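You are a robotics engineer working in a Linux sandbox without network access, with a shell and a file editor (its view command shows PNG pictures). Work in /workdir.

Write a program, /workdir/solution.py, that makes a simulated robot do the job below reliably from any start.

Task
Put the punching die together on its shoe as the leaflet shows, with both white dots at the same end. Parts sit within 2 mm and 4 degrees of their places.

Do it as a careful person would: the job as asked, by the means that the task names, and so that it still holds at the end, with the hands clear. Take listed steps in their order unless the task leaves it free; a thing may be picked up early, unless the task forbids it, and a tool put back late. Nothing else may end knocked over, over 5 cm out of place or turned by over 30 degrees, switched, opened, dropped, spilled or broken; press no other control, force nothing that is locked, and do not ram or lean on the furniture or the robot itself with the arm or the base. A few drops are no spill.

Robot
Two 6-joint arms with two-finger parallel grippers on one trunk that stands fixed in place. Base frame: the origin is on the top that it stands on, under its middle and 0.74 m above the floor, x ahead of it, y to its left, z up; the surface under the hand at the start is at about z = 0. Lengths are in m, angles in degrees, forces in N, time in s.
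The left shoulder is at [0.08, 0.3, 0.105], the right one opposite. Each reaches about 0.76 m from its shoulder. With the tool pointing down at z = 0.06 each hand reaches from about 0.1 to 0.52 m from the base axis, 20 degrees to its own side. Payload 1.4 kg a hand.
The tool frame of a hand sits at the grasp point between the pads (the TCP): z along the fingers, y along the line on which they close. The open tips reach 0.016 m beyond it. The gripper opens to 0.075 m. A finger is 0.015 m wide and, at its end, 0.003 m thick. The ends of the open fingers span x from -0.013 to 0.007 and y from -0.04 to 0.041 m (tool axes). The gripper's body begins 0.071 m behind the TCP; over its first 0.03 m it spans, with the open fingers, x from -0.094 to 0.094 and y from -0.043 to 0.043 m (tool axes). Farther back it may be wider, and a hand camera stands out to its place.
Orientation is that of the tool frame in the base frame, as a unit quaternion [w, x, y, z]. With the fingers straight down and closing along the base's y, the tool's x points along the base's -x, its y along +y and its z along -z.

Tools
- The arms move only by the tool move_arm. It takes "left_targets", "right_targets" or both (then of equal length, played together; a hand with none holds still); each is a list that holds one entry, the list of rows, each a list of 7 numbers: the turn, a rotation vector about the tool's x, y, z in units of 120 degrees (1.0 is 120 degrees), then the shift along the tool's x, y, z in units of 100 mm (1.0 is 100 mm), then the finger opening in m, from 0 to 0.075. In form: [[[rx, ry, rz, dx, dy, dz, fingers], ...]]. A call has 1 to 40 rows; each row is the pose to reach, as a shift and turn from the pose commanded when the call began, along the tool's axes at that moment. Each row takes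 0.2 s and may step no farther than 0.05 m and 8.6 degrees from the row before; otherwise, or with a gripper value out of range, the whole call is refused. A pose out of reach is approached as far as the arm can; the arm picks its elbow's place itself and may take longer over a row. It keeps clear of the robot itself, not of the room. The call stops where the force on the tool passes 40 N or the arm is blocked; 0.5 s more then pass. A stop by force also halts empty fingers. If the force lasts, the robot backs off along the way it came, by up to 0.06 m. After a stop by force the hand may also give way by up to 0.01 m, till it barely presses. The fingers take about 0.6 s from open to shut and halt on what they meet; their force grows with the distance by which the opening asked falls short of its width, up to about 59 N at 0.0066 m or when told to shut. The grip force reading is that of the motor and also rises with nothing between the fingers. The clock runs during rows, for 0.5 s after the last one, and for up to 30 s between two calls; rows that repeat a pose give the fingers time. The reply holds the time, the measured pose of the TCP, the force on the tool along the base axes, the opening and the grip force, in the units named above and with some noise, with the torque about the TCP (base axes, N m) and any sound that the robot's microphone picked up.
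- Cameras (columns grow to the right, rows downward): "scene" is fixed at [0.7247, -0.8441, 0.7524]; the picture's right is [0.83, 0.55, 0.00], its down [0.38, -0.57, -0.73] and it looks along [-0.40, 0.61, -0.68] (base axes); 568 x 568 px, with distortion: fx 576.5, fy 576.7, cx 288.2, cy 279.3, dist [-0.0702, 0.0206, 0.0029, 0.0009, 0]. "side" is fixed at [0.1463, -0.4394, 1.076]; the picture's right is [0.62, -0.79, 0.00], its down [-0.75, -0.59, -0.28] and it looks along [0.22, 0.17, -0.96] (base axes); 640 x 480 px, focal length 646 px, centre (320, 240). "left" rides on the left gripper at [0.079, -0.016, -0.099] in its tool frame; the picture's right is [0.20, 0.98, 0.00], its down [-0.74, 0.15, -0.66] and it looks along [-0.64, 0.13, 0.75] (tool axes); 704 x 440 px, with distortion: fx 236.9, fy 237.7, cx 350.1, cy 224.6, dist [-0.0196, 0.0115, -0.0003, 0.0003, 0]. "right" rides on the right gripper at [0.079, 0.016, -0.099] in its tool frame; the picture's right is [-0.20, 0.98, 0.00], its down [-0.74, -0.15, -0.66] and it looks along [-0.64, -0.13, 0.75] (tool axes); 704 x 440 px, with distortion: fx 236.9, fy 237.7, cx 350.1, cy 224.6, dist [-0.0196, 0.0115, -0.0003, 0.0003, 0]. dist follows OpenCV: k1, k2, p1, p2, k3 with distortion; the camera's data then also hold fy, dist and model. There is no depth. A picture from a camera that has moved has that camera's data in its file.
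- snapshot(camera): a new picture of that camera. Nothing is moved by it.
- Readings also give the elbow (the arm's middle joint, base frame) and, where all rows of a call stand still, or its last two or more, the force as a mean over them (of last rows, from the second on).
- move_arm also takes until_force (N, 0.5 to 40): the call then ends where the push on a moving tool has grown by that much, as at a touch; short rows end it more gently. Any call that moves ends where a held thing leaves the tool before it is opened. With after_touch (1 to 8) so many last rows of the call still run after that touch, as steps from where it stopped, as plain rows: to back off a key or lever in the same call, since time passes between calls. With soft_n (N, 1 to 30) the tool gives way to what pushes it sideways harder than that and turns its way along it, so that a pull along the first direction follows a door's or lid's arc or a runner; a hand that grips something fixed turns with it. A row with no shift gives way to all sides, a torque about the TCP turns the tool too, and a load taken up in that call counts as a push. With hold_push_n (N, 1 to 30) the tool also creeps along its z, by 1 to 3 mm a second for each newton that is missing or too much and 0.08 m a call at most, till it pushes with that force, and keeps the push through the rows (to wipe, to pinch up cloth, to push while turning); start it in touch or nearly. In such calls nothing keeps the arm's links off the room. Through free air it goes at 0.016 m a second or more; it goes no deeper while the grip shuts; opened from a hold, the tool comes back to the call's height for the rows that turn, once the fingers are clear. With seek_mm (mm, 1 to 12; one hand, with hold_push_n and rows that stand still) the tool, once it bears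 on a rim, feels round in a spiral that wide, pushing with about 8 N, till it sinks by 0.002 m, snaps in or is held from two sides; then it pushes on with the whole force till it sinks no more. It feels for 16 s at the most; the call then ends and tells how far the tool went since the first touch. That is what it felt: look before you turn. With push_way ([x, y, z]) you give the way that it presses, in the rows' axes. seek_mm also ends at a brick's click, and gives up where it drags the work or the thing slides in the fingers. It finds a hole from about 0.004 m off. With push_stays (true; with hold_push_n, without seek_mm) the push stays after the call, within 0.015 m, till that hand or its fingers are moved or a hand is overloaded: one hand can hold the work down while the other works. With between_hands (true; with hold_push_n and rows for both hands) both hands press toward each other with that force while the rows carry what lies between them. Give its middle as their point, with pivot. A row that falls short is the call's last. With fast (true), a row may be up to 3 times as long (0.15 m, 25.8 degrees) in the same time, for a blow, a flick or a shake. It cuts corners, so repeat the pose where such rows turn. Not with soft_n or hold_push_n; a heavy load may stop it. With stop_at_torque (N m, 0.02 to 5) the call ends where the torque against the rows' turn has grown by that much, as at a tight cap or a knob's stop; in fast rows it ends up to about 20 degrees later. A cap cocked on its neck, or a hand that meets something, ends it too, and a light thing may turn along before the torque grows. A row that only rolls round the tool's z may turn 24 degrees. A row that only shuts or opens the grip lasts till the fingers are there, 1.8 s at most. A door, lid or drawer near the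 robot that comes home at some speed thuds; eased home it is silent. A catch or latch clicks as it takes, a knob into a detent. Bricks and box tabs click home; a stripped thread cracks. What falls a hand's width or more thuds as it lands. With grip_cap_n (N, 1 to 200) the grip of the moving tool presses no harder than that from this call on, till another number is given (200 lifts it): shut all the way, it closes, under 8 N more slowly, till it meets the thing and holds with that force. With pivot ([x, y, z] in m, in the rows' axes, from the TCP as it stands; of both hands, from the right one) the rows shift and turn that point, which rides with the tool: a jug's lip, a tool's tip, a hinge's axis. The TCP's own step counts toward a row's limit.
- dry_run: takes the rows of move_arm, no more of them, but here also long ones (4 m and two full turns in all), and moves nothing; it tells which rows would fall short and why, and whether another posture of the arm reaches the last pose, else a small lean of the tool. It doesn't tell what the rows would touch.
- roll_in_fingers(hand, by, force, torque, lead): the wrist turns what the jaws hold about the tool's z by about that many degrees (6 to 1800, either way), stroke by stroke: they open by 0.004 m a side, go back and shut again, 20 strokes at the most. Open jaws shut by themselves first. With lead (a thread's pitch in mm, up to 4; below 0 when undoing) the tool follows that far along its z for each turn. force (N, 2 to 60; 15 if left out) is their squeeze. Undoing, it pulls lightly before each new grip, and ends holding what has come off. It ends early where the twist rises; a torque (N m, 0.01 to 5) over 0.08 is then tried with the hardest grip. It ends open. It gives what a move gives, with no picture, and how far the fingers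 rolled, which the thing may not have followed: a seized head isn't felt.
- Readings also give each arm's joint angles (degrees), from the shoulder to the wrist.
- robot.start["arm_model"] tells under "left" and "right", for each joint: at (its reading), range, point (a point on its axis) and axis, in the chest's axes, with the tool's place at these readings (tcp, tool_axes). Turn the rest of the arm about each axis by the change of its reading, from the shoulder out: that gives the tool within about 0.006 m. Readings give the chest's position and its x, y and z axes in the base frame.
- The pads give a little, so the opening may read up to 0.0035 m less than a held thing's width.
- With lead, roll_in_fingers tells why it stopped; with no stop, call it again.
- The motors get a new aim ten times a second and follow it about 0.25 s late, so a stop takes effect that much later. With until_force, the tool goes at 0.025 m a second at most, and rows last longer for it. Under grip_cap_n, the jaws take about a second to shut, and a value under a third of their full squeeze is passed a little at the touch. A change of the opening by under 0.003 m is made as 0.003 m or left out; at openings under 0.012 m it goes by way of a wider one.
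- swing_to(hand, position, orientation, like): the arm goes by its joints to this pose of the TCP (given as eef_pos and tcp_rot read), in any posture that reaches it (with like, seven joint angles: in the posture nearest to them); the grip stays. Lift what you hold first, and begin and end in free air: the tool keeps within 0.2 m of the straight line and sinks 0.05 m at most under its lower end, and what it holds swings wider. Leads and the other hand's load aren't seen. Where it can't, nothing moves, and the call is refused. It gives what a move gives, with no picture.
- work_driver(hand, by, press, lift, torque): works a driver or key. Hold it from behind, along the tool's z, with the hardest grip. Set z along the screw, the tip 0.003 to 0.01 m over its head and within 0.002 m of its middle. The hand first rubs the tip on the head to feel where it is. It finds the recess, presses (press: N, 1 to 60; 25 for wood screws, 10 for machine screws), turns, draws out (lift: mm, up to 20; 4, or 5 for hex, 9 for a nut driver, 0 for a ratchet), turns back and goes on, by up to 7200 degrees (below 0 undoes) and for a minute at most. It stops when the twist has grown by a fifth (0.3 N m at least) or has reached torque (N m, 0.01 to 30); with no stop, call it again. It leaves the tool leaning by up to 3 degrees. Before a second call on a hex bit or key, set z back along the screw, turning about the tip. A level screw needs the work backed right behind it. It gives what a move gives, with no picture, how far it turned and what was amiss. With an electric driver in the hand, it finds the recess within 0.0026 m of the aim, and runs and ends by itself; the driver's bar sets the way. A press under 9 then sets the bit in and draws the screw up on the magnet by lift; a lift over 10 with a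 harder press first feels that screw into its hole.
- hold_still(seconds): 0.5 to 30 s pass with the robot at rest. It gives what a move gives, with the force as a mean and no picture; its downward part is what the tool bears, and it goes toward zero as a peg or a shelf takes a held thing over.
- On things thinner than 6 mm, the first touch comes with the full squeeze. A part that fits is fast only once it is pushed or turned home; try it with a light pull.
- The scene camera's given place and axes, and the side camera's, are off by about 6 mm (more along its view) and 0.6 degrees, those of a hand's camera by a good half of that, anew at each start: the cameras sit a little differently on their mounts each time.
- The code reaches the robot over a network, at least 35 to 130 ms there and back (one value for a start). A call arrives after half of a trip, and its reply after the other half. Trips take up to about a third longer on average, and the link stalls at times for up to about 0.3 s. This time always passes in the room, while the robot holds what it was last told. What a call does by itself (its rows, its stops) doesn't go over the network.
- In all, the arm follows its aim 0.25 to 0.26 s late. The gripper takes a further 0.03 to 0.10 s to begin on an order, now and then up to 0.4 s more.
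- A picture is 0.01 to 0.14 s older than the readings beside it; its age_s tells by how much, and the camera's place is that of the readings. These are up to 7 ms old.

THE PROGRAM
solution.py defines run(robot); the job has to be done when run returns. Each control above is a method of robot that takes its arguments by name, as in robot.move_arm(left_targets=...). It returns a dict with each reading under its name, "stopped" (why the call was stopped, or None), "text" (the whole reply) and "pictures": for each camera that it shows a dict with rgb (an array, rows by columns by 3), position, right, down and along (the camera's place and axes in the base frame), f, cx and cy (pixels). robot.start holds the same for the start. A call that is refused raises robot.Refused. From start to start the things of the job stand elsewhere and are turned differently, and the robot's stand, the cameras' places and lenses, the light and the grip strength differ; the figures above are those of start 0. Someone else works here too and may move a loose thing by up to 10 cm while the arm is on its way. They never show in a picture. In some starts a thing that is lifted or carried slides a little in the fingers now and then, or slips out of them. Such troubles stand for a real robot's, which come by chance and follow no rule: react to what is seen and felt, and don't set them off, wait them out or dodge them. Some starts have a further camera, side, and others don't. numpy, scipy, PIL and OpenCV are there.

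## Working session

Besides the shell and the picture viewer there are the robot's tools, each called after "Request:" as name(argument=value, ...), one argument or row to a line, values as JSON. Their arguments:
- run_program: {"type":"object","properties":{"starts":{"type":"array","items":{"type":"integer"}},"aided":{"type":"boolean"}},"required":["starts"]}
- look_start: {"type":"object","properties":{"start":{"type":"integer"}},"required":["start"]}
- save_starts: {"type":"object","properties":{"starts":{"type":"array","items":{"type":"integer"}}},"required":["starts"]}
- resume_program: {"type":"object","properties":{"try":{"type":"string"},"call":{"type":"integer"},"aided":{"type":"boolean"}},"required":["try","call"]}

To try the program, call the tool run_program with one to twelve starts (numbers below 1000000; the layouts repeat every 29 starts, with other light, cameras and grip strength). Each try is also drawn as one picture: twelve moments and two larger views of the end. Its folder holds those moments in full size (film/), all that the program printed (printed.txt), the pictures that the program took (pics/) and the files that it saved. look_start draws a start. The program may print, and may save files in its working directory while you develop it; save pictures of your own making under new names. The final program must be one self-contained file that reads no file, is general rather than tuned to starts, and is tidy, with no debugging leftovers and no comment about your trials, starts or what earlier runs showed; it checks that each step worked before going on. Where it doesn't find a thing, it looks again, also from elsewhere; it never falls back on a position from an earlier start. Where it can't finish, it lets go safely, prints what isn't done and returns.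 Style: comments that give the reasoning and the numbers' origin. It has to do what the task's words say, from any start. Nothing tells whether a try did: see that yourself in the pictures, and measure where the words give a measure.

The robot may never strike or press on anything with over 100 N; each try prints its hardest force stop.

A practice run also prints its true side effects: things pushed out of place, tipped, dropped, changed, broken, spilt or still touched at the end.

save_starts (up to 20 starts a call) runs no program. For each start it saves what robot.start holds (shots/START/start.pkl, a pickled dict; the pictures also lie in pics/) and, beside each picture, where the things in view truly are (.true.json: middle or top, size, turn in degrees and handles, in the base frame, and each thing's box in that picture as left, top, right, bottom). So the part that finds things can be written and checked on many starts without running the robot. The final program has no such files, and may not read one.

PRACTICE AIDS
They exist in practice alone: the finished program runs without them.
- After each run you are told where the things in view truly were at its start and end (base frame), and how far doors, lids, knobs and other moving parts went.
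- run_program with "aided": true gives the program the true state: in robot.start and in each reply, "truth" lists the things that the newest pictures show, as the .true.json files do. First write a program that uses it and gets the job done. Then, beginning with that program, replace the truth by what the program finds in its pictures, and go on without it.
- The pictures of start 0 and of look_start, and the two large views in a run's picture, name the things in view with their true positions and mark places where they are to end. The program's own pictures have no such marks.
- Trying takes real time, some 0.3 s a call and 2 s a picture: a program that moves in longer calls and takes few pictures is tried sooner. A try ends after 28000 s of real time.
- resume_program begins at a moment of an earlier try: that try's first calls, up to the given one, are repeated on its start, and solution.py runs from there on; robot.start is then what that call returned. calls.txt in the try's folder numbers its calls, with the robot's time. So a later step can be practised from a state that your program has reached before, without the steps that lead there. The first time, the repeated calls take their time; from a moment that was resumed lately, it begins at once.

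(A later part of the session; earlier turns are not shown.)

```bash
cd /workdir && cat src/70_plan.py src/60_fit.py
```

```text
# ---------------------------------------------------------------------------
# Planning: which hand takes a part, from where, and by which way.
# ---------------------------------------------------------------------------

PITCHES, HEADINGS = np.arange(-25, 66, 5) * DEG, np.arange(0, 360, 10) * DEG

# The width that is gripped, and the fingertips' height over the part's foot (mm): low on flat parts,
# and on the others high enough to stay over whatever the part goes into.
GRIPS = {SMALL_BUTTON: (21.8, 16), LARGE_BUTTON: (27.6, 16), PILLAR: (15.9, 84), COLLAR: (28, 3), STRIPPER: (36, 2),
         RED_SPRING: (20, 12), YELLOW_SPRING: (26, 12), SMALL_PUNCH: (18, 37.5), LARGE_PUNCH: (24, 37.5), TOP_PLATE: (20, 23)}
TAKE_ROOM, RELEASE_ROOM = 14 * MM, 8 * MM  # how much wider than the part the fingers open

# Balls (x, y, z, radius in mm) that fill a finger, y counted outward from its pad, and the rest of the gripper.
FINGER_BALLS = np.array([(x, r, z, r) for z, r, xs in ((14.5, 1.5, (5.5, 2, -2)), (9, 2.2, (5, 0, -6)), (2, 3, (4, -4, -12)),
                                                       (-8, 4, (3, -5, -13, -21)), (-19, 6, (1, -10, -20, -30)),
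                                                       (-33, 9, (-2, -20, -38)), (-53, 13, (-6, -28, -50))) for x in xs]) * MM
BODY_BALLS = np.array([(x, y, z, 12) for x in (-12, -33, -55, -76) for y in (-33, -11, 11, 33) for z in (-75, -103)]
                      + [(-44, 0, -130, 34), (-44, 0, -166, 36), (25, 0, -120, 14), (55, 0, -118, 16)]) * MM
CAMERA_BALL = np.array([86, 17, -107, 15]) * MM
# The wrist's motors and the forearm: link, place on it and radius.
LINK_BALLS = [(3, (0.04, 0, 0.074), 0.04), (3, (0.07, 0, 0.074), 0.04), (3, (0, 0, 0), 0.05)] + [
    (2, (-0.06, 0, z), 0.04) for z in (0.06, 0.12, 0.18)]

TRUNK = Kind("trunk", [rod(130, 0, 75), rod(70, 75, 900)])
ARM_FOOT = Kind("arm's foot", [Box(0.08, 0.21, 0, 0.022), rod(80, 0, 75), rod(110, 75, 150)])
WALL = Kind("wall", [Box(1.6, 0.2, 0, 1.0)])
CLUTTER_HEIGHT = 0.08  # of what else stands on the bench: tins and cartons


def grasps(kind):
    """Tool poses in the part's frame, by pitch and heading."""
    pitch, heading = np.meshgrid(PITCHES, HEADINGS, indexing="ij")
    under_pad = 4 * MM * np.cos(pitch) + 5 * MM * abs(np.sin(pitch))  # the fingertip's lower corner
    return tool_pose((GRIPS[kind][1] * MM + under_pad)[..., None] * UP, heading, pitch) @ shift(-PAD)


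def hovering(tool, kind):
    """The pose from which a part is looked at and approached: fingertips 25 mm over it, and drawn back as they lean."""
    rise = 25 * MM + kind.height - GRIPS[kind][1] * MM
    back = -tool[..., :3, 2] * [1, 1, 0]
    return shift(rise * (UP + 0.7 * back)) @ tool


def same_when_turned(kind, costs):
    """Each heading's cost if the part may be turned in the ways that leave it as it was."""
    if kind.round:
        return np.broadcast_to(costs.min(-1, keepdims=True), costs.shape)
    return np.minimum(costs, np.roll(costs, len(HEADINGS) // 2, -1)) if kind is TOP_PLATE else costs


def within_range(q):
    return ((q > LOWEST) & (q < HIGHEST)).all(-1)


def posture_cost(q):
    """Low for a bent elbow and a wrist near its middle."""
    cost = (np.maximum(50 * DEG - q[..., 2], 0) / (25 * DEG)) ** 2 + (q[..., 4] / (45 * DEG)) ** 2 + (q[..., 5] / (120 * DEG)) ** 2
    return np.where(within_range(q), cost, np.inf)


def pitch_cost():
    """At 10 degrees the fingertips stand right under the wrist, and the camera still looks well down."""
    return ((PITCHES[:, None] - 8 * DEG) / (25 * DEG)) ** 2


@functools.lru_cache(maxsize=None)
def surface_points(kind):
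    """Points about a centimetre apart on a part's outside."""
    points = []
    for solid in kind.solids:
        low, high = solid.points.min(0), solid.points.max(0)
        levels = np.linspace(low[2], high[2], 2 + int((high[2] - low[2]) / 0.015))
        if isinstance(solid, Cylinder):
            points += [circle(solid.r, z, count=8) for z in levels]
        else:
            points.append(list(itertools.product(np.linspace(low[0], high[0], 17), (low[1], 0, high[1]), levels)))
    return np.vstack(points)


def robot_balls(arm, q, opening, loaded=False):
    """Centres (for each posture) and radii of balls that fill the gripper, the forearm and what it carries."""
    camera = CAMERA_BALL * [1, SIDE[arm.hand], 1, 1]
    fingers = [np.c_[centres, FINGER_BALLS[:, 3]] for centres in on_both_fingers(FINGER_BALLS[:, :3], opening)]
    balls = np.vstack(fingers + [BODY_BALLS, camera])
    if loaded:
        load = apply(arm.in_hand, surface_points(arm.held.kind))
        balls = np.vstack([balls, np.c_[load, np.zeros(len(load))]])
    links = link_poses(arm.hand, q)
    centres = [apply(links[link], point)[..., None, :] for link, point, _ in LINK_BALLS]
    return (np.concatenate([apply(arm.pose_at(q), balls[:, :3])] + centres, -2),
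            np.r_[balls[:, 3], [radius for _, _, radius in LINK_BALLS]])


class Bench:
    """What is known to stand on the bench, and how much room that leaves."""

    def __init__(self, arms):
        self.arms, self.things = arms, []
        self.fixed = [Thing(TRUNK, np.eye(4))] + [Thing(ARM_FOOT, standing(*arm_base(arm.hand)[:2])) for arm in arms]
        self.sweep = None

    def map_clutter(self, sweep):
        """Whatever is neither bare wood nor a known thing is kept clear of as well."""
        for thing in self.things:
            if thing.kind is LEAFLET:
                self.fixed += [Thing(EASEL, thing.pose), Thing(WALL, thing.pose @ shift(0, 0.26))]
        bare, *above = sweep.seen_against_wood((0.0, 0.025, 0.05))
        cells = np.dstack([sweep.spot(np.moveaxis(np.indices(sweep.shape), 0, -1)), np.full(sweep.shape, 5 * MM)])
        known = np.min([thing.distance(cells) for thing in self.things + self.fixed[:-1]], 0) < 0.025
        # Slivers under 3 cm are what parts hide from the cameras, not things.
        clutter = cv2.morphologyEx((~(bare | np.any(above, 0) | known)).astype(np.uint8), cv2.MORPH_OPEN, np.ones((15, 15)))
        self.sweep = sweep
        self.to_clutter = cv2.distanceTransform(1 - clutter, cv2.DIST_L2, 3) * sweep.CELL

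    def beside_clutter(self, points):
        cells = np.clip(((points[..., :2] - self.sweep.low) / self.sweep.CELL).astype(int), 0, np.array(self.sweep.shape) - 1)
        return self.to_clutter[cells[..., 0], cells[..., 1]]

    def room(self, arm, q, opening, loaded=False, ignore=(), also=()):
        """For each posture, the narrowest gap between the arm and anything else, up to 2 cm."""
        centres, radii = robot_balls(arm, q, opening, loaded)
        gaps = np.minimum(centres[..., 2] - radii, 0.02)
        if self.sweep:
            gaps = np.minimum(gaps, np.maximum(self.beside_clutter(centres), centres[..., 2] - CLUTTER_HEIGHT) - radii)
        radii = np.broadcast_to(radii, gaps.shape)
        for thing in [thing for thing in self.things if thing not in ignore and thing is not arm.held] + self.fixed + list(also):
            low, high = (pick(apply(thing.pose, thing.kind.points), 0) for pick in (np.min, np.max))
            near = np.maximum(low - centres, centres - high).max(-1) < radii + 0.02
            if near.any():
                gaps[near] = np.minimum(gaps[near], thing.distance(centres[near]) - radii[near])
        gap = gaps.min(-1)
        # The arms' own links, as thick lines: those of the other arm, which is parked, and this one's upper arm.
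        for other in self.arms:
            links = link_poses(other.hand, q if other is arm else other.parked)
            chain = [links[1][..., :3, 3], links[2][..., :3, 3]]
            if other is not arm:
                chain += [links[3][:3, 3], apply(links[3], (0.07, 0, 0.074)), apply(links[5], (0, 0, 0.08)), apply(links[5], WRIST_TO_TCP)]
            for start, end in zip(chain, chain[1:]):
                start, span = start[..., None, :], (end - start)[..., None, :]
                count = -3 if other is arm else None  # the forearm may lie along the upper arm
                offsets = centres[..., :count, :] - start
                along = np.clip((offsets * span).sum(-1) / (span * span).sum(-1), 0, 1)
                thickness = 0.04 if other is arm else 0.08
                gap = np.minimum(gap, (norm(offsets - along[..., None] * span) - radii[..., :count]).min(-1) - thickness)
        return gap

    def costs(self, arm, kind, tools, opening, ignore=(), also=(), check=True):
        """The cost of each grasp, given the tool's poses from the lowest to the highest; infinite if it won't do."""
        q = arm.joints_at(np.array(tools))
        cost = posture_cost(q).max(0)
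        if kind is STRIPPER:  # its flat sides have to lie on the pads
            cost[..., np.arange(len(HEADINGS)) % (len(HEADINGS) // 2) > 0] = np.inf
        if check and np.isfinite(cost).any():
            open_ = np.isfinite(cost)
            # The fingertips are meant to come within 2 mm of what is under them, so that height is judged apart.
            lowest = self.room(arm, q[0][open_], opening, ignore=ignore, also=also)
            raised = arm.joints_at(shift(5 * MM * UP) @ tools[0][open_])
            postures = np.concatenate([np.where(np.isnan(raised), q[1][open_], raised)[None], q[1:, open_]])
            gap = self.room(arm, postures, opening, ignore=ignore, also=also).min(0)
            cost[open_] += np.where((lowest > 0.5 * MM) & (gap > 2.5 * MM), np.maximum(7 * MM - gap, 0) / (2 * MM), np.inf)
        return cost

    def table_costs(self, arm, thing, pose=None, check=True):
        """Costs of taking the thing from the bench or the rack, or of setting it down at that pose."""
        kind = thing.kind
        tool = (thing.pose if pose is None else pose)[..., None, None, :, :] @ grasps(kind)
        hover = hovering(tool, kind)
        tools = [tool, shift((hover - tool)[..., :3, 3] / 2) @ tool, hover] if check else [tool, hover]
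        if kind is PILLAR:
            tools.append(shift(0.035 * UP) @ tool)
        there = [Thing(kind, pose)] if check and pose is not None else []
        return pitch_cost() + self.costs(arm, kind, tools, GRIPS[kind][0] * MM + TAKE_ROOM, [thing] * len(there), there, check)

    def seat_costs(self, arm, thing, seat):
        """Costs of fitting the thing, and for each grasp how far over its seat it has to be let go."""
        kind = thing.kind
        tool = seat.pose @ grasps(kind)
        top = seat.entry + seat.HOVER - seat.pose[2, 3]
        best, drop = np.full(tool.shape[:2], np.inf), np.zeros(tool.shape[:2])
        for extra in np.array([0, 4, 8, 12, 16] if seat.on_pillar else [0]) * MM:
            low = seat.short + extra
            tools = [shift(height * UP) @ tool for height in np.linspace(low, top, 4)]
            # The fitting is where the pitch matters most; and a longer slide is a little worse.
            cost = 2 * pitch_cost() + self.costs(arm, kind, tools, GRIPS[kind][0] * MM + RELEASE_ROOM, [thing]) + extra / (10 * MM)
            drop[cost < best] = low
            best = np.minimum(best, cost)
        return best, drop

    def best_carry(self, kind, taking, leaving):
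        """The cheapest (cost, arm, tool in the part's frame when taken, and when left, index of the latter)."""
        total = np.array([same_when_turned(kind, a) + b for a, b in zip(taking, leaving)])
        hand, pitch, heading = np.unravel_index(total.argmin(), total.shape)
        turns = range(len(HEADINGS)) if kind.round else (0, len(HEADINGS) // 2) if kind is TOP_PLATE else (0,)
        first = min(((heading + turn) % len(HEADINGS) for turn in turns), key=lambda i: taking[hand][pitch, i])
        return Carry(total.min(), self.arms[hand], grasps(kind)[pitch, first], grasps(kind)[pitch, heading], (hand, pitch, heading))

    def free_spots(self, thing):
        """Poses on bare bench, 3 cm apart, with room for the fingers all round the thing."""
        spots = np.array(list(itertools.product(np.arange(0.1, 0.6, 0.03), np.arange(-0.66, 0.67, 0.03))))
        reach = np.min([norm(spots - arm_base(arm.hand)[:2]) for arm in self.arms], 0)
        spots = shift(np.c_[spots, np.zeros(len(spots))][(reach > 0.18) & (reach < 0.53)])
        yaws = HEADINGS[:1] if thing.kind.round else HEADINGS
        feet = apply(spots[:, None] @ spin(2, yaws), surface_points(thing.kind)[::2] * [1, 1, 0] + 5 * MM * UP)
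        gap = np.min([other.distance(feet) for other in self.things + self.fixed if other is not thing]
                     + [self.beside_clutter(feet)], 0).min(-1)
        return spots[(gap > 0.025).any(1)], yaws, gap[(gap > 0.025).any(1)]

    def plan(self, thing, seat, relays=True):
        """The next carry of the thing toward its seat: straight there, or to a spot from which that is easier."""
        kind = thing.kind
        taking = [self.table_costs(arm, thing) for arm in self.arms]
        fitting, drops = zip(*(self.seat_costs(arm, thing, seat) for arm in self.arms))
        best = self.best_carry(kind, taking, fitting)
        best.drop = np.array(drops)[best.index]
        relay_cost = 3 + np.min(taking) + np.min(fitting)  # a carry more is worth about 30 degrees of pitch at the seat
        if not relays or best.cost <= relay_cost + 1 or not np.isfinite(relay_cost):
            return best
        # Spots are ranked by the arms' reach alone, which is quick, and only the first ones checked for room.
        spots, yaws, gap = self.free_spots(thing)
        there = np.array([self.table_costs(arm, Thing(TOP_PLATE if kind is STRIPPER else kind, None), spots, False) for arm in self.arms], np.float32)
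        legs = [np.array([same_when_turned(kind, cost) for cost in ends], np.float32)[:, None] for ends in (taking, fitting)]
        arrive, leave = (np.array([(np.roll(there, -turn, -1) + leg).min((0, 2, 3)) for turn in range(len(yaws))]).T for leg in legs)
        nearer = 20 + 20 * norm(spots[:, :2, 3] - seat.pose[:2, 3])[:, None]  # where even that takes a further carry
        rank = np.where(gap > 0.025, arrive + np.minimum(leave, nearer) + np.maximum(0.05 - gap, 0) / 0.02, np.inf)
        for _ in range(16):
            spot, turn = np.unravel_index(rank.argmin(), rank.shape)
            if not rank[spot, turn] + 3 < best.cost:
                break
            pose = spots[spot] @ spin(2, yaws[turn])
            there = [self.table_costs(arm, thing, pose) for arm in self.arms]
            relay = self.best_carry(kind, taking, there)
            relay.cost += 3 + min(self.best_carry(kind, there, fitting).cost, nearer[spot, 0]) + max(0.05 - gap[spot, turn], 0) / 0.02
            relay.spot = pose
            best = min(best, relay, key=lambda carry: carry.cost)
            rank[spot] = np.inf
        return best

    def way_to(self, arm, goal):
        """Postures that lead to the goal with room to spare: lifted at the shoulder as far as it takes."""
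        def lifted(q, angle):
            return np.clip(q + np.array([0, -1, 0, 1, 0, 0]) * angle * DEG, LOWEST, np.maximum(HIGHEST, q))

        def folded(q):
            return np.r_[q[0], FOLDED[1:4], q[4:] / 2]

        ways = [[lifted(arm.q, a), lifted(goal, b)] for a, b in sorted(itertools.product((0, 6, 13, 22, 34), repeat=2), key=sum)]
        ways += [[lifted(arm.q, a), folded(arm.q), folded(goal), lifted(goal, b)] for a in (6, 22) for b in (6, 22)]
        best, widest = None, 0
        for way in ways:
            corners = np.array([arm.q] + way + [goal])
            q = np.vstack([np.linspace(a, b, 2 + int(abs(b - a).max() / (1.5 * DEG))) for a, b in zip(corners, corners[1:])])
            gap = self.room(arm, q, arm.width if arm.held else max(arm.width, arm.opening), arm.held is not None)
            # Near its ends a way cannot have more room than they have; from there on it wants 15 mm.
            tips = arm.pose_at(q)[:, :3, 3]
            wanted = np.minimum(15 * MM, np.minimum(*(max(gap[end] - MM, -0.02) + norm(tips - tips[end]) / 8 for end in (0, -1))))
            spare = (gap - wanted).min() + 10 * MM
            if spare > widest:
                best, widest = corners[1:], spare
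            if spare >= 10 * MM:
                break
        if best is None:
            raise Trouble(f"no free way for the {arm.hand} arm")
        return [q for q, before in zip(best, [arm.q] + list(best)) if abs(q - before).max() > 1e-6] or [goal]


class Carry:
    def __init__(self, cost, arm, taken, left, index):
        self.cost, self.arm, self.taken, self.left, self.index = cost, arm, taken, left, index
        self.spot = None  # where the part is set down on the bench, if it does not go to its seat
        self.drop = 0.0


class Seat:
    """A part's place on the shoe: its pose there, and the height (entry) at which its foot has to find its way in."""
    HOVER = 15 * MM

    def __init__(self, shoe, kind, x, z, entry):
        self.shoe, self.kind, self.x, self.offset = shoe, kind, x, shift(x * MM, 0, z * MM)
        self.thing = None  # the part that has been fitted here
        self.rise = (entry - z) * MM
        self.on_pillar = kind in (COLLAR, STRIPPER, TOP_PLATE)
        # A button goes in as far as the fingertips let it.
        self.short = self.rise - (GRIPS[kind][1] - 1.5) * MM if kind in (SMALL_BUTTON, LARGE_BUTTON) else 0.0

    @property
    def pose(self):
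        return self.shoe.pose @ self.offset

    @property
    def entry(self):
        return self.pose[2, 3] + self.rise


# The leaflet's steps in their order: part, place along the shoe, height of its foot when seated and
# of what it meets first (mm). The small button, the red spring and the small punch go at the dot's end.
STEPS = [
    [(SMALL_BUTTON, -25, 0, 24), (LARGE_BUTTON, 25, 0, 24)],
    [(PILLAR, -74, 0, 24), (PILLAR, 74, 0, 24)],
    [(COLLAR, -74, 24, 112), (COLLAR, 74, 24, 112)],
    [(STRIPPER, 0, 38, 112)],
    [(RED_SPRING, -25, 46, 49), (YELLOW_SPRING, 25, 46, 49)],
    [(SMALL_PUNCH, -25, 38, 74), (LARGE_PUNCH, 25, 38, 74)],
    [(TOP_PLATE, 0, 84, 112)],
]


# ---------------------------------------------------------------------------
# Measuring a thing's pose by laying its model's edges on those in pictures.
# ---------------------------------------------------------------------------

LIGHT = ((np.arange(256) / 255) ** GAMMA).astype(np.float32)
# Brightness and two colour differences; these count extra, since the wood's grain hardly shows in them.
CHANNELS = np.array([[0.33, 0.34, 0.33], [1.2, -1.2, 0], [0, 1, -1]], np.float32).T
EDGE_STEP = 2.0  # pixels between the points at which an edge is looked for
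FAINT_EDGE = 3.0  # grey levels per pixel: about the strongest of the wood's grain


def spaced_along(starts, ends, step):
    """Evenly spaced points on a chain of straight pieces, with their directions."""
    lengths = norm(ends - starts)
    before = np.r_[0, np.cumsum(lengths)]
    at = np.arange(step / 2, before[-1], step)
    piece = np.searchsorted(before, at) - 1
    along = unit(ends - starts)[piece]
    return starts[piece] + along * (at - before[piece])[:, None], along


def visible_edges(thing, picture, others):
    """Points and directions of the thing's edges that nothing known hides from the picture."""
    eye = apply(inverse(thing.pose), picture.eye)
    pixel = norm(eye - [0, 0, thing.kind.height / 2]) / picture.focal[0]
    step = max(EDGE_STEP * pixel, thing.kind.radius / 30)
    chains = [solid.edges(eye) for solid in thing.kind.solids]
    chains += [(rim, np.roll(rim, -1, 0)) for rim in thing.kind.rims if eye[2] > rim[0, 2]]
    pieces = [spaced_along(*chain, step) for chain in chains]
    owner = np.concatenate([np.full(len(piece[0]), i) for i, piece in enumerate(pieces)])
    points, along = map(np.vstack, zip(*pieces))
    seen = np.ones(len(points), bool)
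    for i, solid in enumerate(thing.kind.solids):
        seen &= (owner == i) | ~solid.hides(eye, points, -0.1 * MM - 1.2 * MM * (owner.max() >= len(thing.kind.solids)))
    points, along = apply(thing.pose, points[seen]), along[seen] @ thing.pose[:3, :3].T
    seen = picture.inside(picture.project(points), 6)
    # An edge within a pixel or two of something in front of it cannot be told from that thing's.
    seen &= ~picture.gripper.hides(picture.eye, points, 0.8 * MM)
    nearer = points + unit(picture.eye - points) * 3 * pixel
    for other in others:
        offset = other.pose[:3, 3] - picture.eye
        aside = norm(np.cross(offset, unit(thing.pose[:3, 3] - picture.eye)))
        if other is not thing and aside < other.kind.size + thing.kind.size:
            seen &= ~other.hides(picture.eye, nearer, pixel)
    return points[seen], along[seen]


def edge_frames(picture, points, along):
    pixels = picture.project(points)
    way = unit(picture.project(points + along * 1e-4) - pixels)
    return pixels, way, way[:, ::-1] * [1, -1]


def nearest_edges(picture, points, along, reach):
    """For each point the picture's edge beside it: pixel, normal and strength.

    Blur acts on the light itself, so the edge is placed in linear light and not in grey levels.
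    """
    pixels, way, normal = edge_frames(picture, points, along)
    offsets = np.arange(-reach - 2, reach + 2.01, 0.5)
    grid = (pixels[:, None, None] + normal[:, None, None] * offsets[:, None, None]
            + way[:, None, None] * np.array([-1, 0, 1])[:, None])
    light = picture.sample(cv2.LUT(picture.rgb, LIGHT), grid.reshape(len(points), -1, 2))
    light = light.reshape(len(points), -1, 3, 3).mean(2)
    grey_per_light = 255 / GAMMA * (light.mean(1, keepdims=True) + 0.003) ** (1 / GAMMA - 1)
    slope = norm(gaussian_filter1d((light * grey_per_light) @ CHANNELS, 1.2, axis=1, order=1)) * 2
    peak = np.zeros(slope.shape, bool)
    peak[:, 4:-4] = (slope[:, 4:-4] >= slope[:, 3:-5]) & (slope[:, 4:-4] > slope[:, 5:-3])
    best = np.clip(np.argmax(slope * peak * np.exp(-(offsets / reach) ** 2), 1), 1, len(offsets) - 2)
    before, top, after = (slope[np.arange(len(points)), best + i] for i in (-1, 0, 1))
    found = offsets[best] + np.clip(0.25 * (before - after) / np.minimum(before - 2 * top + after, -1e-6), -0.5, 0.5)
    return pixels + normal * found[:, None], normal, top * peak[np.arange(len(points)), best]


def best_shift(picture, points, along, reach):
    """The shift in whole pixels at which the picture's slopes run most nearly across the edges."""
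    points, along = points[::1 + len(points) // 150], along[::1 + len(points) // 150]
    pixels, way, normal = edge_frames(picture, points, along)
    smooth = cv2.GaussianBlur(picture.rgb.astype(np.float32) @ CHANNELS, (0, 0), 0.8)
    shifts = np.array(list(itertools.product(range(-reach, reach + 1), repeat=2)))
    by_x, by_y = (picture.sample(cv2.Sobel(smooth, -1, *order, scale=1 / 8), pixels + shifts[:, None])
                  for order in ((1, 0), (0, 1)))
    across, lengthwise = (norm(by_x * v[:, :1] + by_y * v[:, 1:]) for v in (normal.astype(np.float32), way.astype(np.float32)))
    return shifts[((across - lengthwise) / (across + lengthwise + 5)).mean(1).argmax()]


class Fit:
    """Moves things as one rigid body until their edges lie on those in the pictures.

    spread tells how far the body may be off: turns, then shifts, in the axes of the anchor.
    With search (pixels) the first picture is searched that far before the fine steps.
    Afterwards: move (to be applied to the poses), support (the share of the visible edges
    that the pictures bear out), count (of edge points) and doubt (what is left of spread).
    """

    def __init__(self, things, pictures, spread, others=(), anchor=None, search=0, reaches=(4, 2.5, 1.5)):
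        self.anchor = things[0].pose if anchor is None else anchor
        self.spread = np.r_[np.maximum(spread, 1e-6), 0.2]  # the last: outlines seem up to 0.2 pixels wider or narrower
        self.x, self.doubt = np.zeros(7), self.spread
        self.support, self.count = 0.0, 0
        for stage, reach in enumerate((search,) * (search > 0) + tuple(reaches)):
            moved = [Thing(thing.kind, self.move @ thing.pose) for thing in things]
            around = moved + [other for other in others if other not in things]
            views = []
            for picture in pictures:
                points, along = map(np.vstack, zip(*(visible_edges(thing, picture, around) for thing in moved)))
                if len(points) < 6:
                    continue
                if search and not stage:
                    pixels, _, normal = edge_frames(picture, points, along)
                    found = pixels + best_shift(picture, points, along, reach), normal, np.full(len(points), 20.0)
                    views = [(picture, apply(inverse(self.move), points), *found, np.zeros(len(points)))]
                    break
                found = nearest_edges(picture, points, along, reach)
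                middle = picture.project(moved[0].pose[:3, 3] + UP * moved[0].kind.height / 2)
                outward = np.sign(((found[0] - middle) * found[1]).sum(1))
                views.append((picture, apply(inverse(self.move), points), *found, outward))
            if not views:
                self.support, self.count = 0.0, 0
                return
            self.settle(views, max(reach / 4, 0.35))

    @property
    def move(self):
        return self.move_by(self.x)

    def move_by(self, x):
        return self.anchor @ twist(x[:6]) @ inverse(self.anchor)

    def misses(self, views, x):
        move = self.move_by(x)
        return np.concatenate([((picture.project(apply(move, points)) - pixels) * normal).sum(1) + outward * x[6]
                               for picture, points, pixels, normal, _, outward in views])

    def settle(self, views, tolerance):
        strength = np.concatenate([view[4] for view in views])
        trust = strength ** 2 / (strength ** 2 + (2 * FAINT_EDGE) ** 2)
        misses = self.misses(views, self.x)
        slopes = np.array([self.misses(views, self.x + nudge) - misses for nudge in np.eye(7) * 1e-6]).T * 1e6
        for _ in range(4):
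            # Neighbouring points err alike, so each counts as if it were good to 0.7 pixels only.
            weight = trust / (1 + (misses / tolerance) ** 2) / 0.7 ** 2
            matrix = slopes.T @ (slopes * weight[:, None]) + np.diag(self.spread ** -2)
            step = -np.linalg.solve(matrix, slopes.T @ (weight * misses) + self.x / self.spread ** 2)
            self.x, misses = self.x + step, misses + slopes @ step
        self.doubt = np.sqrt(np.diag(np.linalg.inv(matrix)))
        self.support, self.count = np.mean(trust / (1 + (misses / 0.8) ** 4)), len(misses)


def spread_of(shift_mm, height_mm=0.0, yaw_deg=0.0, lean_deg=0.0):
    return np.r_[lean_deg * DEG, lean_deg * DEG, yaw_deg * DEG, shift_mm * MM, shift_mm * MM, height_mm * MM]
```

```bash
cd /workdir && cat src/50_pictures.py src/65_find.py
```

```text
# ---------------------------------------------------------------------------
# Pictures, and the calibration of the arms from the grain of the bench top.
# ---------------------------------------------------------------------------

GAMMA = 2.2
SIFT = cv2.SIFT_create(1200, contrastThreshold=0.01, edgeThreshold=12)


def tints(rgb):
    """Log brightness, red over green, and green over blue."""
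    level = np.log(rgb + 4)
    return level @ np.array([[1 / 3, 1, 0], [1 / 3, -1, 1], [1 / 3, 0, -1]], np.float32)


class Picture:
    def __init__(self, arm, data):
        self.arm, self.rgb = arm, data["rgb"]
        self.focal = np.array([data["f"], data.get("fy", data["f"])])
        self.centre = np.array([data["cx"], data["cy"]]) - 0.5  # pixel middles lie on whole numbers here
        self.dist = np.array(data.get("dist", np.zeros(5)), float)
        self.q = joints_for(arm.hand, given_camera_pose(data) @ inverse(arm.given_mount))
        if np.isnan(self.q).any():
            self.q = arm.q
        self.pose = arm.pose_at(self.q) @ arm.mount
        self.width = arm.width
        self.own = np.zeros(6)  # this picture's turn and shift beyond the arm's errors

    @property
    def eye(self):
        return self.pose[:3, 3]

    @property
    def tool(self):
        return self.pose @ inverse(self.arm.mount)

    @property
    def gripper(self):
        return Thing(gripper_shape(self.width), self.tool)

    def project(self, points, pose=None):
        """Pixels of points; those behind the camera land far outside the picture."""
        pose = self.pose if pose is None else pose
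        local = (points - pose[:3, 3]) @ pose[:3, :3]
        ahead = local[..., 2] > 0.005
        depth = np.where(ahead, local[..., 2], 1)
        a, b = np.where(ahead, local[..., 0] / depth, 9), local[..., 1] / depth
        k1, k2, p1, p2, k3 = self.dist
        r = np.minimum(a * a + b * b, 4)
        gain = 1 + r * (k1 + r * (k2 + r * k3))
        return np.stack([a * gain + 2 * p1 * a * b + p2 * (r + 2 * a * a),
                         b * gain + p1 * (r + 2 * b * b) + 2 * p2 * a * b], -1) * self.focal + self.centre

    def rays(self, pixels):
        """Directions in the camera's frame, scaled to a depth of 1."""
        matrix = np.array([[self.focal[0], 0, self.centre[0]], [0, self.focal[1], self.centre[1]], [0, 0, 1]])
        flat = cv2.undistortPoints(np.asarray(pixels, float).reshape(-1, 1, 2), matrix, self.dist)[:, 0]
        return np.c_[flat, np.ones(len(flat))]

    def inside(self, pixels, margin=0):
        size = np.array(self.rgb.shape[1::-1])
        return ((pixels >= margin) & (pixels <= size - 1 - margin)).all(-1)

    @staticmethod
    def sample(image, pixels):
        return cv2.remap(image, pixels.astype(np.float32), None, cv2.INTER_LINEAR)

    def clear_of_gripper(self):
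        mask = np.ones(self.rgb.shape[:2], np.uint8)
        for solid in gripper_shape(self.width).solids:
            outline = cv2.convexHull(self.project(solid.points, self.arm.mount).astype(np.int32))
            cv2.fillConvexPoly(mask, outline, 0)
        return cv2.erode(mask, np.ones((5, 5), np.uint8))

    def tints_beside_wood(self):
        """Tints as differences from the bench's wood, which takes out the light and the camera's cast."""
        tint = tints(self.rgb.astype(np.float32))
        rows, columns = np.mgrid[4:tint.shape[0]:8, 4:tint.shape[1]:8].reshape(2, -1)
        looks_down = self.rays(np.c_[columns, rows]) @ self.pose[2, :3] < -0.4
        some = tint[rows, columns][looks_down]
        woody = some[(abs(some[:, 1] - 0.22) < 0.17) & (abs(some[:, 2] - 0.42) < 0.27) & (some[:, 0] > 3.8)]
        return tint - (np.median(woody, 0) if len(woody) > 20 else np.float32([4.8, 0.2, 0.4]))

    def wood(self):
        tint = cv2.GaussianBlur(self.tints_beside_wood(), (0, 0), 1)
        return ((abs(tint) < [0.7, 0.05, 0.11]).all(-1) & (self.clear_of_gripper() > 0)).astype(np.float32)

    def find_grain(self):
        """Features of the wood, taken in a view from straight above so that all pictures agree."""
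        height = self.eye[2]
        self.cell, half = max(height / 300, 0.7 * MM), 300
        middle = self.eye[:2] + self.pose[:2, 2] * height
        steps = np.arange(-half, half) * self.cell
        spots = np.stack(np.broadcast_arrays(middle[0] + steps[:, None], middle[1] + steps, 0.0), -1)
        pixels = self.project(spots)
        valid = ((self.sample(self.wood(), pixels) > 0.99) & (norm(spots - self.eye) < 2.4 * height)).astype(np.float32)
        grey = np.log(self.sample(self.rgb.mean(2, dtype=np.float32), pixels) + 4)
        shade = cv2.GaussianBlur(grey * valid, (0, 0), 12) / (cv2.GaussianBlur(valid, (0, 0), 12) + 1e-6)
        view = np.clip(128 + 700 * (grey - shade) * valid, 0, 255).astype(np.uint8)
        found = SIFT.detect(view, cv2.erode(valid.astype(np.uint8), np.ones((11, 11), np.uint8)))
        found = [cv2.KeyPoint(*k.pt, k.size, 0, k.response, k.octave)
                 for k in {k.pt: k for k in found if k.size < 14}.values()]
        self.grain = np.zeros((0, 3))
        if len(found) >= 10:
            found, marks = SIFT.compute(view, found)
            cells = np.array([k.pt[::-1] for k in found]) - 0.25 - half
            self.grain = np.c_[middle + cells * self.cell, np.zeros(len(cells))]
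            self.grain_marks = np.sqrt(marks / (marks.sum(1, keepdims=True) + 1e-6))
            self.grain_rays = self.rays(self.project(self.grain))


def shared_grain(a, b, slack):
    """Rays of the same spots of grain in two pictures whose poses may be off by the slack (m)."""
    if not len(a.grain) or not len(b.grain):
        return None
    alike = np.where(cdist(a.grain, b.grain) < slack, a.grain_marks @ b.grain_marks.T, 0)
    partner = alike.argmax(1)
    second, best = np.partition(alike, -2, 1)[:, -2:].T
    mine = np.flatnonzero((best > 0.85) & (1 - best < 0.7 * (1 - second))
                          & (alike.argmax(0)[partner] == np.arange(len(partner))))
    if len(mine) < 10:
        return None
    theirs = partner[mine]
    agree = cv2.findHomography(a.grain[mine, :2], b.grain[theirs, :2], cv2.RANSAC, 1.5 * max(a.cell, b.cell))[1]
    if agree is None or agree.sum() < 10:
        return None
    keep = np.flatnonzero(agree)
    keep = keep[::1 + len(keep) // 80]
    return a.grain_rays[mine[keep]], b.grain_rays[theirs[keep]]


def fingertip_pixels(pictures):
    """The tips of the open fingers. The brightest of all pictures shows them dark on a light ground."""
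    first = pictures[0]
    light = np.sort([(p.rgb.mean(2) / 255) ** GAMMA for p in pictures], 0)[-2]
    light = np.minimum(light, np.percentile(light[:len(light) // 2], 30))  # an even ground, as light as the wood
    tips = []
    for tip in on_both_fingers(FINGERTIP, first.width):
        left, top = first.project(tip[0], first.arm.mount).astype(int) - 26
        patch = cv2.resize(light[top:top + 74, left:left + 52], None, fx=4, fy=4, interpolation=cv2.INTER_CUBIC)
        dark = patch < (np.median(patch[:40]) + np.percentile(patch[-60:], 10)) / 2
        labels = cv2.connectedComponents(dark.astype(np.uint8))[1]
        rows, columns = np.nonzero(labels == np.bincount(labels[-8:][dark[-8:]], minlength=1).argmax())
        if rows.min() > 3:
            end = rows < rows.min() + 6
            tips.append((tip[0], np.array([left + (columns[end].mean() + 0.5) / 4, top + rows.min() / 4]) - 0.5))
    return tips


class Calibration:
    """Finds both arms' errors by making all pictures agree on where the grain lies."""
    OWN_SPREAD = np.repeat([0.15 * DEG, 0.6 * MM], 3)  # what such fits leave over from pose to pose

    def __init__(self, arms):
        self.arms, self.pictures, self.links, self.tips = list(arms), [], [], []

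    def add(self, picture, slack, most=20):
        picture.find_grain()
        if len(picture.grain):
            middle = picture.grain.mean(0)
            shared = [np.sum(norm(p.grain - middle) < 0.15) for p in self.pictures]
            for other in np.argsort(shared)[::-1][:most]:
                # The lower picture is the sharper one, so its spots are carried into the other.
                pair = sorted([(other, self.pictures[other]), (len(self.pictures), picture)], key=lambda p: p[1].eye[2])
                rays = shared_grain(pair[0][1], pair[1][1], slack) if shared[other] else None
                if rays:
                    self.links.append(np.c_[np.tile([pair[0][0], pair[1][0]], (len(rays[0]), 1)), rays[0], rays[1]])
        self.pictures.append(picture)

    def cameras(self, errors):
        poses = np.zeros((len(self.pictures), 4, 4))
        for arm, mine in zip(self.arms, errors.reshape(2, -1)):
            which = [i for i, p in enumerate(self.pictures) if p.arm is arm]
            q = np.array([self.pictures[i].q for i in which]).reshape(-1, 6)
            poses[which] = true_tool(arm.hand, q, mine) @ arm.given_mount @ twist(mine[MOUNT])
        return poses

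    def grain_equations(self, cameras, tolerance):
        """Normal equations in each camera's own turn and shift, from misses in pixels."""
        links = np.vstack(self.links)
        i, j, from_i, from_j = links[:, 0].astype(int), links[:, 1].astype(int), links[:, 2:5], links[:, 5:]
        turn_i, turn_j, focal = cameras[i, :3, :3], cameras[j, :3, :3], self.pictures[0].focal[0]
        ray = np.einsum("nab,nb->na", turn_i, from_i)
        length = -cameras[i, 2, 3] / ray[:, 2]
        seen = np.einsum("nba,nb->na", turn_j, cameras[i, :3, 3] + ray * length[:, None] - cameras[j, :3, 3])
        flat = seen[:, :2] / seen[:, 2:]
        miss = (flat - from_j[:, :2]) * focal
        by_seen = np.concatenate([np.tile(np.eye(2), (len(i), 1, 1)), -flat[..., None]], 2) * focal / seen[:, 2:, None]
        along_ray = np.eye(3) - ray[:, :, None] * UP / ray[:, 2:, None]
        by_spot = by_seen @ np.swapaxes(turn_j, 1, 2) @ along_ray @ turn_i
        slopes = np.concatenate([np.cross((from_i * length[:, None])[:, None], by_spot), by_spot,
                                 np.cross(by_seen, seen[:, None]), -by_seen], 2)
        weight = 1 / np.sqrt(1 + (miss ** 2).sum(1) / tolerance ** 2) / 0.7
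        columns = np.c_[6 * i[:, None] + np.arange(6), 6 * j[:, None] + np.arange(6)]
        matrix = csr_matrix(((slopes * weight[:, None, None]).ravel(),
                             (np.repeat(np.arange(2 * len(i)), 12), np.repeat(columns, 2, 0).ravel())),
                            shape=(2 * len(i), 6 * len(cameras)))
        self.miss = np.median(norm(miss))
        return (matrix.T @ matrix).toarray(), matrix.T @ (miss * weight[:, None]).ravel()

    def tip_misses(self, errors):
        mounts = {arm: arm.given_mount @ twist(mine[MOUNT]) for arm, mine in zip(self.arms, errors.reshape(2, -1))}
        return np.ravel([p.project(tip, mounts[p.arm]) - pixel for p, tip, pixel in self.tips]) / 0.3

    def solve(self, tolerances):
        """Gauss-Newton steps that trust misses up to each of the tolerances (pixels) in turn."""
        count = 2 * len(USUAL_ERRORS)
        x = np.concatenate([arm.errors for arm in self.arms] + [p.own for p in self.pictures])
        usual = np.r_[USUAL_ERRORS, USUAL_ERRORS, np.zeros(len(x) - count)]
        spread = np.r_[ERROR_SPREAD, ERROR_SPREAD, np.tile(self.OWN_SPREAD, len(self.pictures))]
        nudges = np.eye(count) * 1e-6
        for tolerance in tolerances if self.links else ():
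            errors, cameras = x[:count], self.cameras(x[:count])
            matrix, pull = self.grain_equations(cameras @ twist(x[count:].reshape(-1, 6)), tolerance)
            moved = np.array([inverse(cameras) @ self.cameras(errors + nudge) for nudge in nudges])
            chain = np.c_[moved[..., [2, 0, 1, 0, 1, 2], [1, 2, 0, 3, 3, 3]].reshape(count, -1).T * 1e6, np.eye(len(pull))]
            matrix, pull = chain.T @ matrix @ chain + np.diag(spread ** -2), chain.T @ pull + (x - usual) / spread ** 2
            tips = self.tip_misses(errors)
            slopes = np.array([self.tip_misses(errors + nudge) - tips for nudge in nudges]) * 1e6
            matrix[:count, :count] += slopes @ slopes.T
            pull[:count] += slopes @ tips
            x = x - np.linalg.solve(matrix, pull)
        for arm, mine in zip(self.arms, x[:count].reshape(2, -1)):
            arm.errors = mine
        for picture, camera, own in zip(self.pictures, self.cameras(x[:count]), x[count:].reshape(-1, 6)):
            picture.own, picture.pose = own, camera @ twist(own)
            picture.arm.local = picture.pose @ inverse(camera)


# ---------------------------------------------------------------------------
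# Finding things. The pictures are laid over each other at the height of a
# kind's top, where only that kind is sharp. Patches of its colour and size
# are then tried against the pictures' edges.
# ---------------------------------------------------------------------------

# Tints beside the wood, with their spreads, as read off the parts' tops in many pictures.
STEEL = (-0.1, -0.13, -0.23), (0.45, 0.05, 0.08)
BLACK = (-1.05, -0.15, -0.30), (0.3, 0.05, 0.08)
TINTS = {
    LEAFLET: ((0.3, -0.15, -0.25), (0.3, 0.05, 0.08)),
    SHOE: ((-0.58, -0.19, -0.33), (0.25, 0.04, 0.07)),
    STRIPPER: ((-0.38, -0.36, -0.48), (0.3, 0.08, 0.1)),
    TOP_PLATE: ((0.15, -0.14, -0.24), (0.35, 0.05, 0.07)),
    PILLAR: STEEL, SMALL_BUTTON: STEEL, LARGE_BUTTON: STEEL, SMALL_PUNCH: BLACK, LARGE_PUNCH: BLACK,
    COLLAR: ((-0.5, 0.17, 0.36), (0.35, 0.07, 0.16)),
    RED_SPRING: ((-0.4, 0.55, -0.13), (0.35, 0.2, 0.15)),
    YELLOW_SPRING: ((-0.1, 0.06, 0.65), (0.35, 0.06, 0.25)),
}
PILLAR_IN_RACK = 4 * MM  # the rack's holes end this far over the bench
SURE = 0.2  # the least score of a find: its edge support times the root of its colour share; real parts reach 0.35 to 0.7


def clear_views(pictures, thing, others, count):
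    """The pictures that show the thing's top largest."""
    top = thing.pose[:3, 3] + UP * thing.kind.height / 2
    marks = np.vstack([top, apply(thing.pose, thing.kind.points[::1 + len(thing.kind.points) // 8])])
    worth = []
    for picture in pictures:
        seen = picture.inside(picture.project(marks), 6) & ~picture.gripper.hides(picture.eye, marks, 2 * MM)
        for other in others:
            if other is not thing and other.kind.size > 0.1:
                seen &= ~other.hides(picture.eye, marks, -3 * MM)
        worth.append(seen.mean() ** 2 * abs(picture.eye[2] - top[2]) / norm(top - picture.eye) ** 3)
    return [pictures[i] for i in np.argsort(worth)[::-1][:count] if worth[i] > 0.1 * max(worth)]


def dot_contrast(thing, pictures):
    """How much lighter the white dot's place is than the same place at the other end."""
    places = apply(thing.pose, DOTS[thing.kind] * np.array([[1, 1, 1], [-1, -1, 1]]))
    levels = []
    for picture in pictures:
        pixels = picture.project(places)
        seen = picture.inside(pixels, 2) & ~picture.gripper.hides(picture.eye, places, 2 * MM)
        levels.append(np.where(seen, picture.sample(picture.tints_beside_wood(), pixels[None])[0, :, 0], np.nan))
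    plain = TINTS[thing.kind][0][0]
    here, there = (np.median(seen[seen == seen]) if (seen == seen).any() else None for seen in np.reshape(levels, (-1, 2)).T)
    if here is None or there is None:  # a dot is lighter than its plate by 0.8 or so
        return 0.0 if here is there else here - plain - 0.4 if there is None else plain + 0.4 - there
    return here - there


class Sweep:
    CELL, COARSE = 2 * MM, 5

    def __init__(self, pictures, low, high):
        self.pictures, self.low = pictures, np.array(low, float)
        counts = np.ceil((np.array(high) - self.low) / (self.CELL * self.COARSE)).astype(int)
        self.shape = tuple(counts * self.COARSE)
        self.knots = self.spot(np.moveaxis(np.indices(counts), 0, -1) * self.COARSE + (self.COARSE - 1) / 2)
        self.tints = [picture.tints_beside_wood() for picture in pictures]
        self.clear = [picture.clear_of_gripper().astype(np.float32) for picture in pictures]

    def spot(self, cells):
        return self.low + np.asarray(cells) * self.CELL

    def views(self, images, z):
        """Each image as it falls on the level z, and how much its picture can tell there."""
        knots = np.dstack([self.knots, np.full(self.knots.shape[:2], z)])
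        for picture, image, clear in zip(self.pictures, images, self.clear):
            pixels = picture.project(knots)
            if picture.eye[2] > z + 0.01 and picture.inside(pixels).any():
                size = (picture.eye[2] - z) / norm(knots - picture.eye) ** 3
                pixels, size = (cv2.resize(a.astype(np.float32), self.shape[::-1]) for a in (pixels, size ** 1.5))
                yield picture.sample(image, pixels), size * (picture.sample(clear, pixels) > 0.99)

    def share(self, tint, z):
        """For each cell of the level z, the share of the pictures that show that tint there."""
        mean, spread = np.float32(tint)
        alike = [np.exp(-0.25 * (((image - mean) / spread) ** 2 @ np.ones(3, np.float32))) for image in self.tints]
        total, weights = np.zeros((2,) + self.shape, np.float32)
        for view, weight in self.views(alike, z):
            total += view * weight
            weights += weight
        return total / (weights + 0.3)

    def seen_against_wood(self, levels):
        """For each level, the cells that some picture shows in front of bare wood: they are empty."""
        woods = [cv2.erode(picture.wood(), np.ones((3, 3))) for picture in self.pictures]
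        return [np.any([(view > 0.99) & (weight > 0.3) for view, weight in self.views(woods, z)], 0) for z in levels]

    @staticmethod
    def peaks(score, count, apart):
        score = score.copy()
        for _ in range(count):
            cell = np.unravel_index(score.argmax(), score.shape)
            if score[cell] < 0.1:
                return
            yield cell
            cv2.circle(score, (int(cell[1]), int(cell[0])), int(apart), 0, -1)

    def round_guesses(self, kind, foot, free):
        radius = norm(np.moveaxis(np.indices((25, 25)), 0, -1) - 12) * self.CELL
        bore = norm(kind.rims[0][0, :2]) if kind.rims else -1
        top = (radius > bore) & (radius < kind.radius - 0.5 * MM)
        around = (radius > kind.radius + 3 * MM) & (radius < kind.radius + 9 * MM)
        score = cv2.filter2D(self.share(TINTS[kind], foot + kind.height), -1, top / top.sum() - around / around.sum()) * free
        return [(standing(*self.spot(cell), z=foot), score[cell]) for cell in self.peaks(score, 5, 8)]

    def flat_guesses(self, layers, free, turn):
        """layers: (share, low corner, high corner, width of a border that lacks the tint), in the kind's frame."""
        offsets = (np.moveaxis(np.indices((125, 125)), 0, -1) - 62) * 2 * self.CELL
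        yaws = np.arange(0, turn, 5 * DEG)
        scores = np.zeros((len(yaws),) + free[::2, ::2].shape, np.float32)
        for share, low, high, border in layers:
            share = cv2.blur(share, (3, 3))[::2, ::2]
            for score, yaw in zip(scores, yaws):
                local = offsets @ spin(2, yaw)[:2, :2]
                outside = np.maximum(low - local, local - high).max(-1)
                on, beside = outside < 0, (outside > 2 * MM) & (outside < border)
                score += cv2.filter2D(share, -1, on / on.sum() - beside / beside.sum()) / len(layers)
        best = scores.max(0) * free[::2, ::2]
        return [(standing(*self.spot(np.multiply(cell, 2)), yaws[scores[:, cell[0], cell[1]].argmax()]), best[cell])
                for cell in self.peaks(best, 3, 6)]

    def guesses(self, kind, others, foot):
        cells = self.spot(np.moveaxis(np.indices(self.shape)[:, ::2, ::2], 0, -1))
        points = np.dstack([cells, np.full(cells.shape[:2], 5 * MM)])
        free = np.ones(cells.shape[:2], np.float32)
        for other in others:
            if {kind, other.kind} != {PILLAR, RACK}:
                free *= other.distance(points) > 4 * MM
        free = cv2.resize(free, self.shape[::-1], interpolation=cv2.INTER_NEAREST)
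        if kind.round:
            return self.round_guesses(kind, foot, free)
        if kind is RACK:
            # It hardly differs from the bench in colour, but the pillars stand in its first two holes.
            pillars = [other.pose[:2, 3] for other in others if other.kind is PILLAR]
            first = RACK.rims[0].mean(0)[0]
            return [(standing(*a, np.arctan2(*(b - a)[::-1])) @ shift(-first), 0.5) for a, b in itertools.permutations(pillars, 2)]
        if kind is LEAFLET:
            # A level cut through the sloping sheet is a strip, and the higher the farther back.
            front, back = LEAFLET_FACE[0], LEAFLET_FACE[2]
            cuts = [front + (back - front) * z / back[2] for z in (0.0, 0.07, 0.14)]
            return self.flat_guesses([(self.share(TINTS[kind], z), np.array([-0.21, y]), np.array([0.21, y + 0.025]), 0.025)
                                      for _, y, z in cuts], free, 2 * np.pi)
        plate = kind.solids[0]
        return self.flat_guesses([(self.share(TINTS[kind], plate.high[2]), plate.low[:2], plate.high[:2], 0.014)], free, np.pi)

    def candidates(self, kind, others):
        """Things of that kind which the pictures may show, each with its score."""
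        found = []
        for pose, colour in self.guesses(kind, others, PILLAR_IN_RACK if kind is PILLAR else 0.0):
            thing = Thing(kind, pose)
            views = clear_views(self.pictures, thing, others, 5)
            reaches = (10, 6, 4, 2.5) if kind is LEAFLET else (5, 3, 1.5)
            fit = Fit([thing], views, spread_of(4 if kind.round else 8, yaw_deg=0 if kind.round else 3), others, reaches=reaches)
            thing.pose = fit.move @ thing.pose
            if kind in DOTS:
                if dot_contrast(thing, views[:3]) < 0:
                    thing.pose = thing.pose @ spin(2, np.pi)
                fit = Fit([thing], views, spread_of(3, yaw_deg=2), others, reaches=(3, 1.5))
                thing.pose = fit.move @ thing.pose
            found.append((fit.support * np.sqrt(colour), thing))
        return found

    def find(self, kinds, others):
        """One thing for each entry of kinds, as far as they are found. Large ones first: they hide small ones."""
        things = []
        flat = [[kind] for kind in kinds if not kind.round and kind is not RACK]
        for group in flat + [[kind for kind in kinds if kind.round], [RACK] * (RACK in kinds)]:
            found = [one for kind in dict.fromkeys(group) for one in self.candidates(kind, others + things)]
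            for score, thing in sorted(found, key=lambda one: -one[0]):
                taken = any(other.kind.round and norm(other.pose[:2, 3] - thing.pose[:2, 3]) < 0.018 for other in others + things)
                if score > SURE and thing.kind in group and not (taken and thing.kind.round):
                    group.remove(thing.kind)
                    things.append(thing)
                    if thing.kind is LEAFLET:
                        others = others + [Thing(EASEL, thing.pose)]
        return things
```

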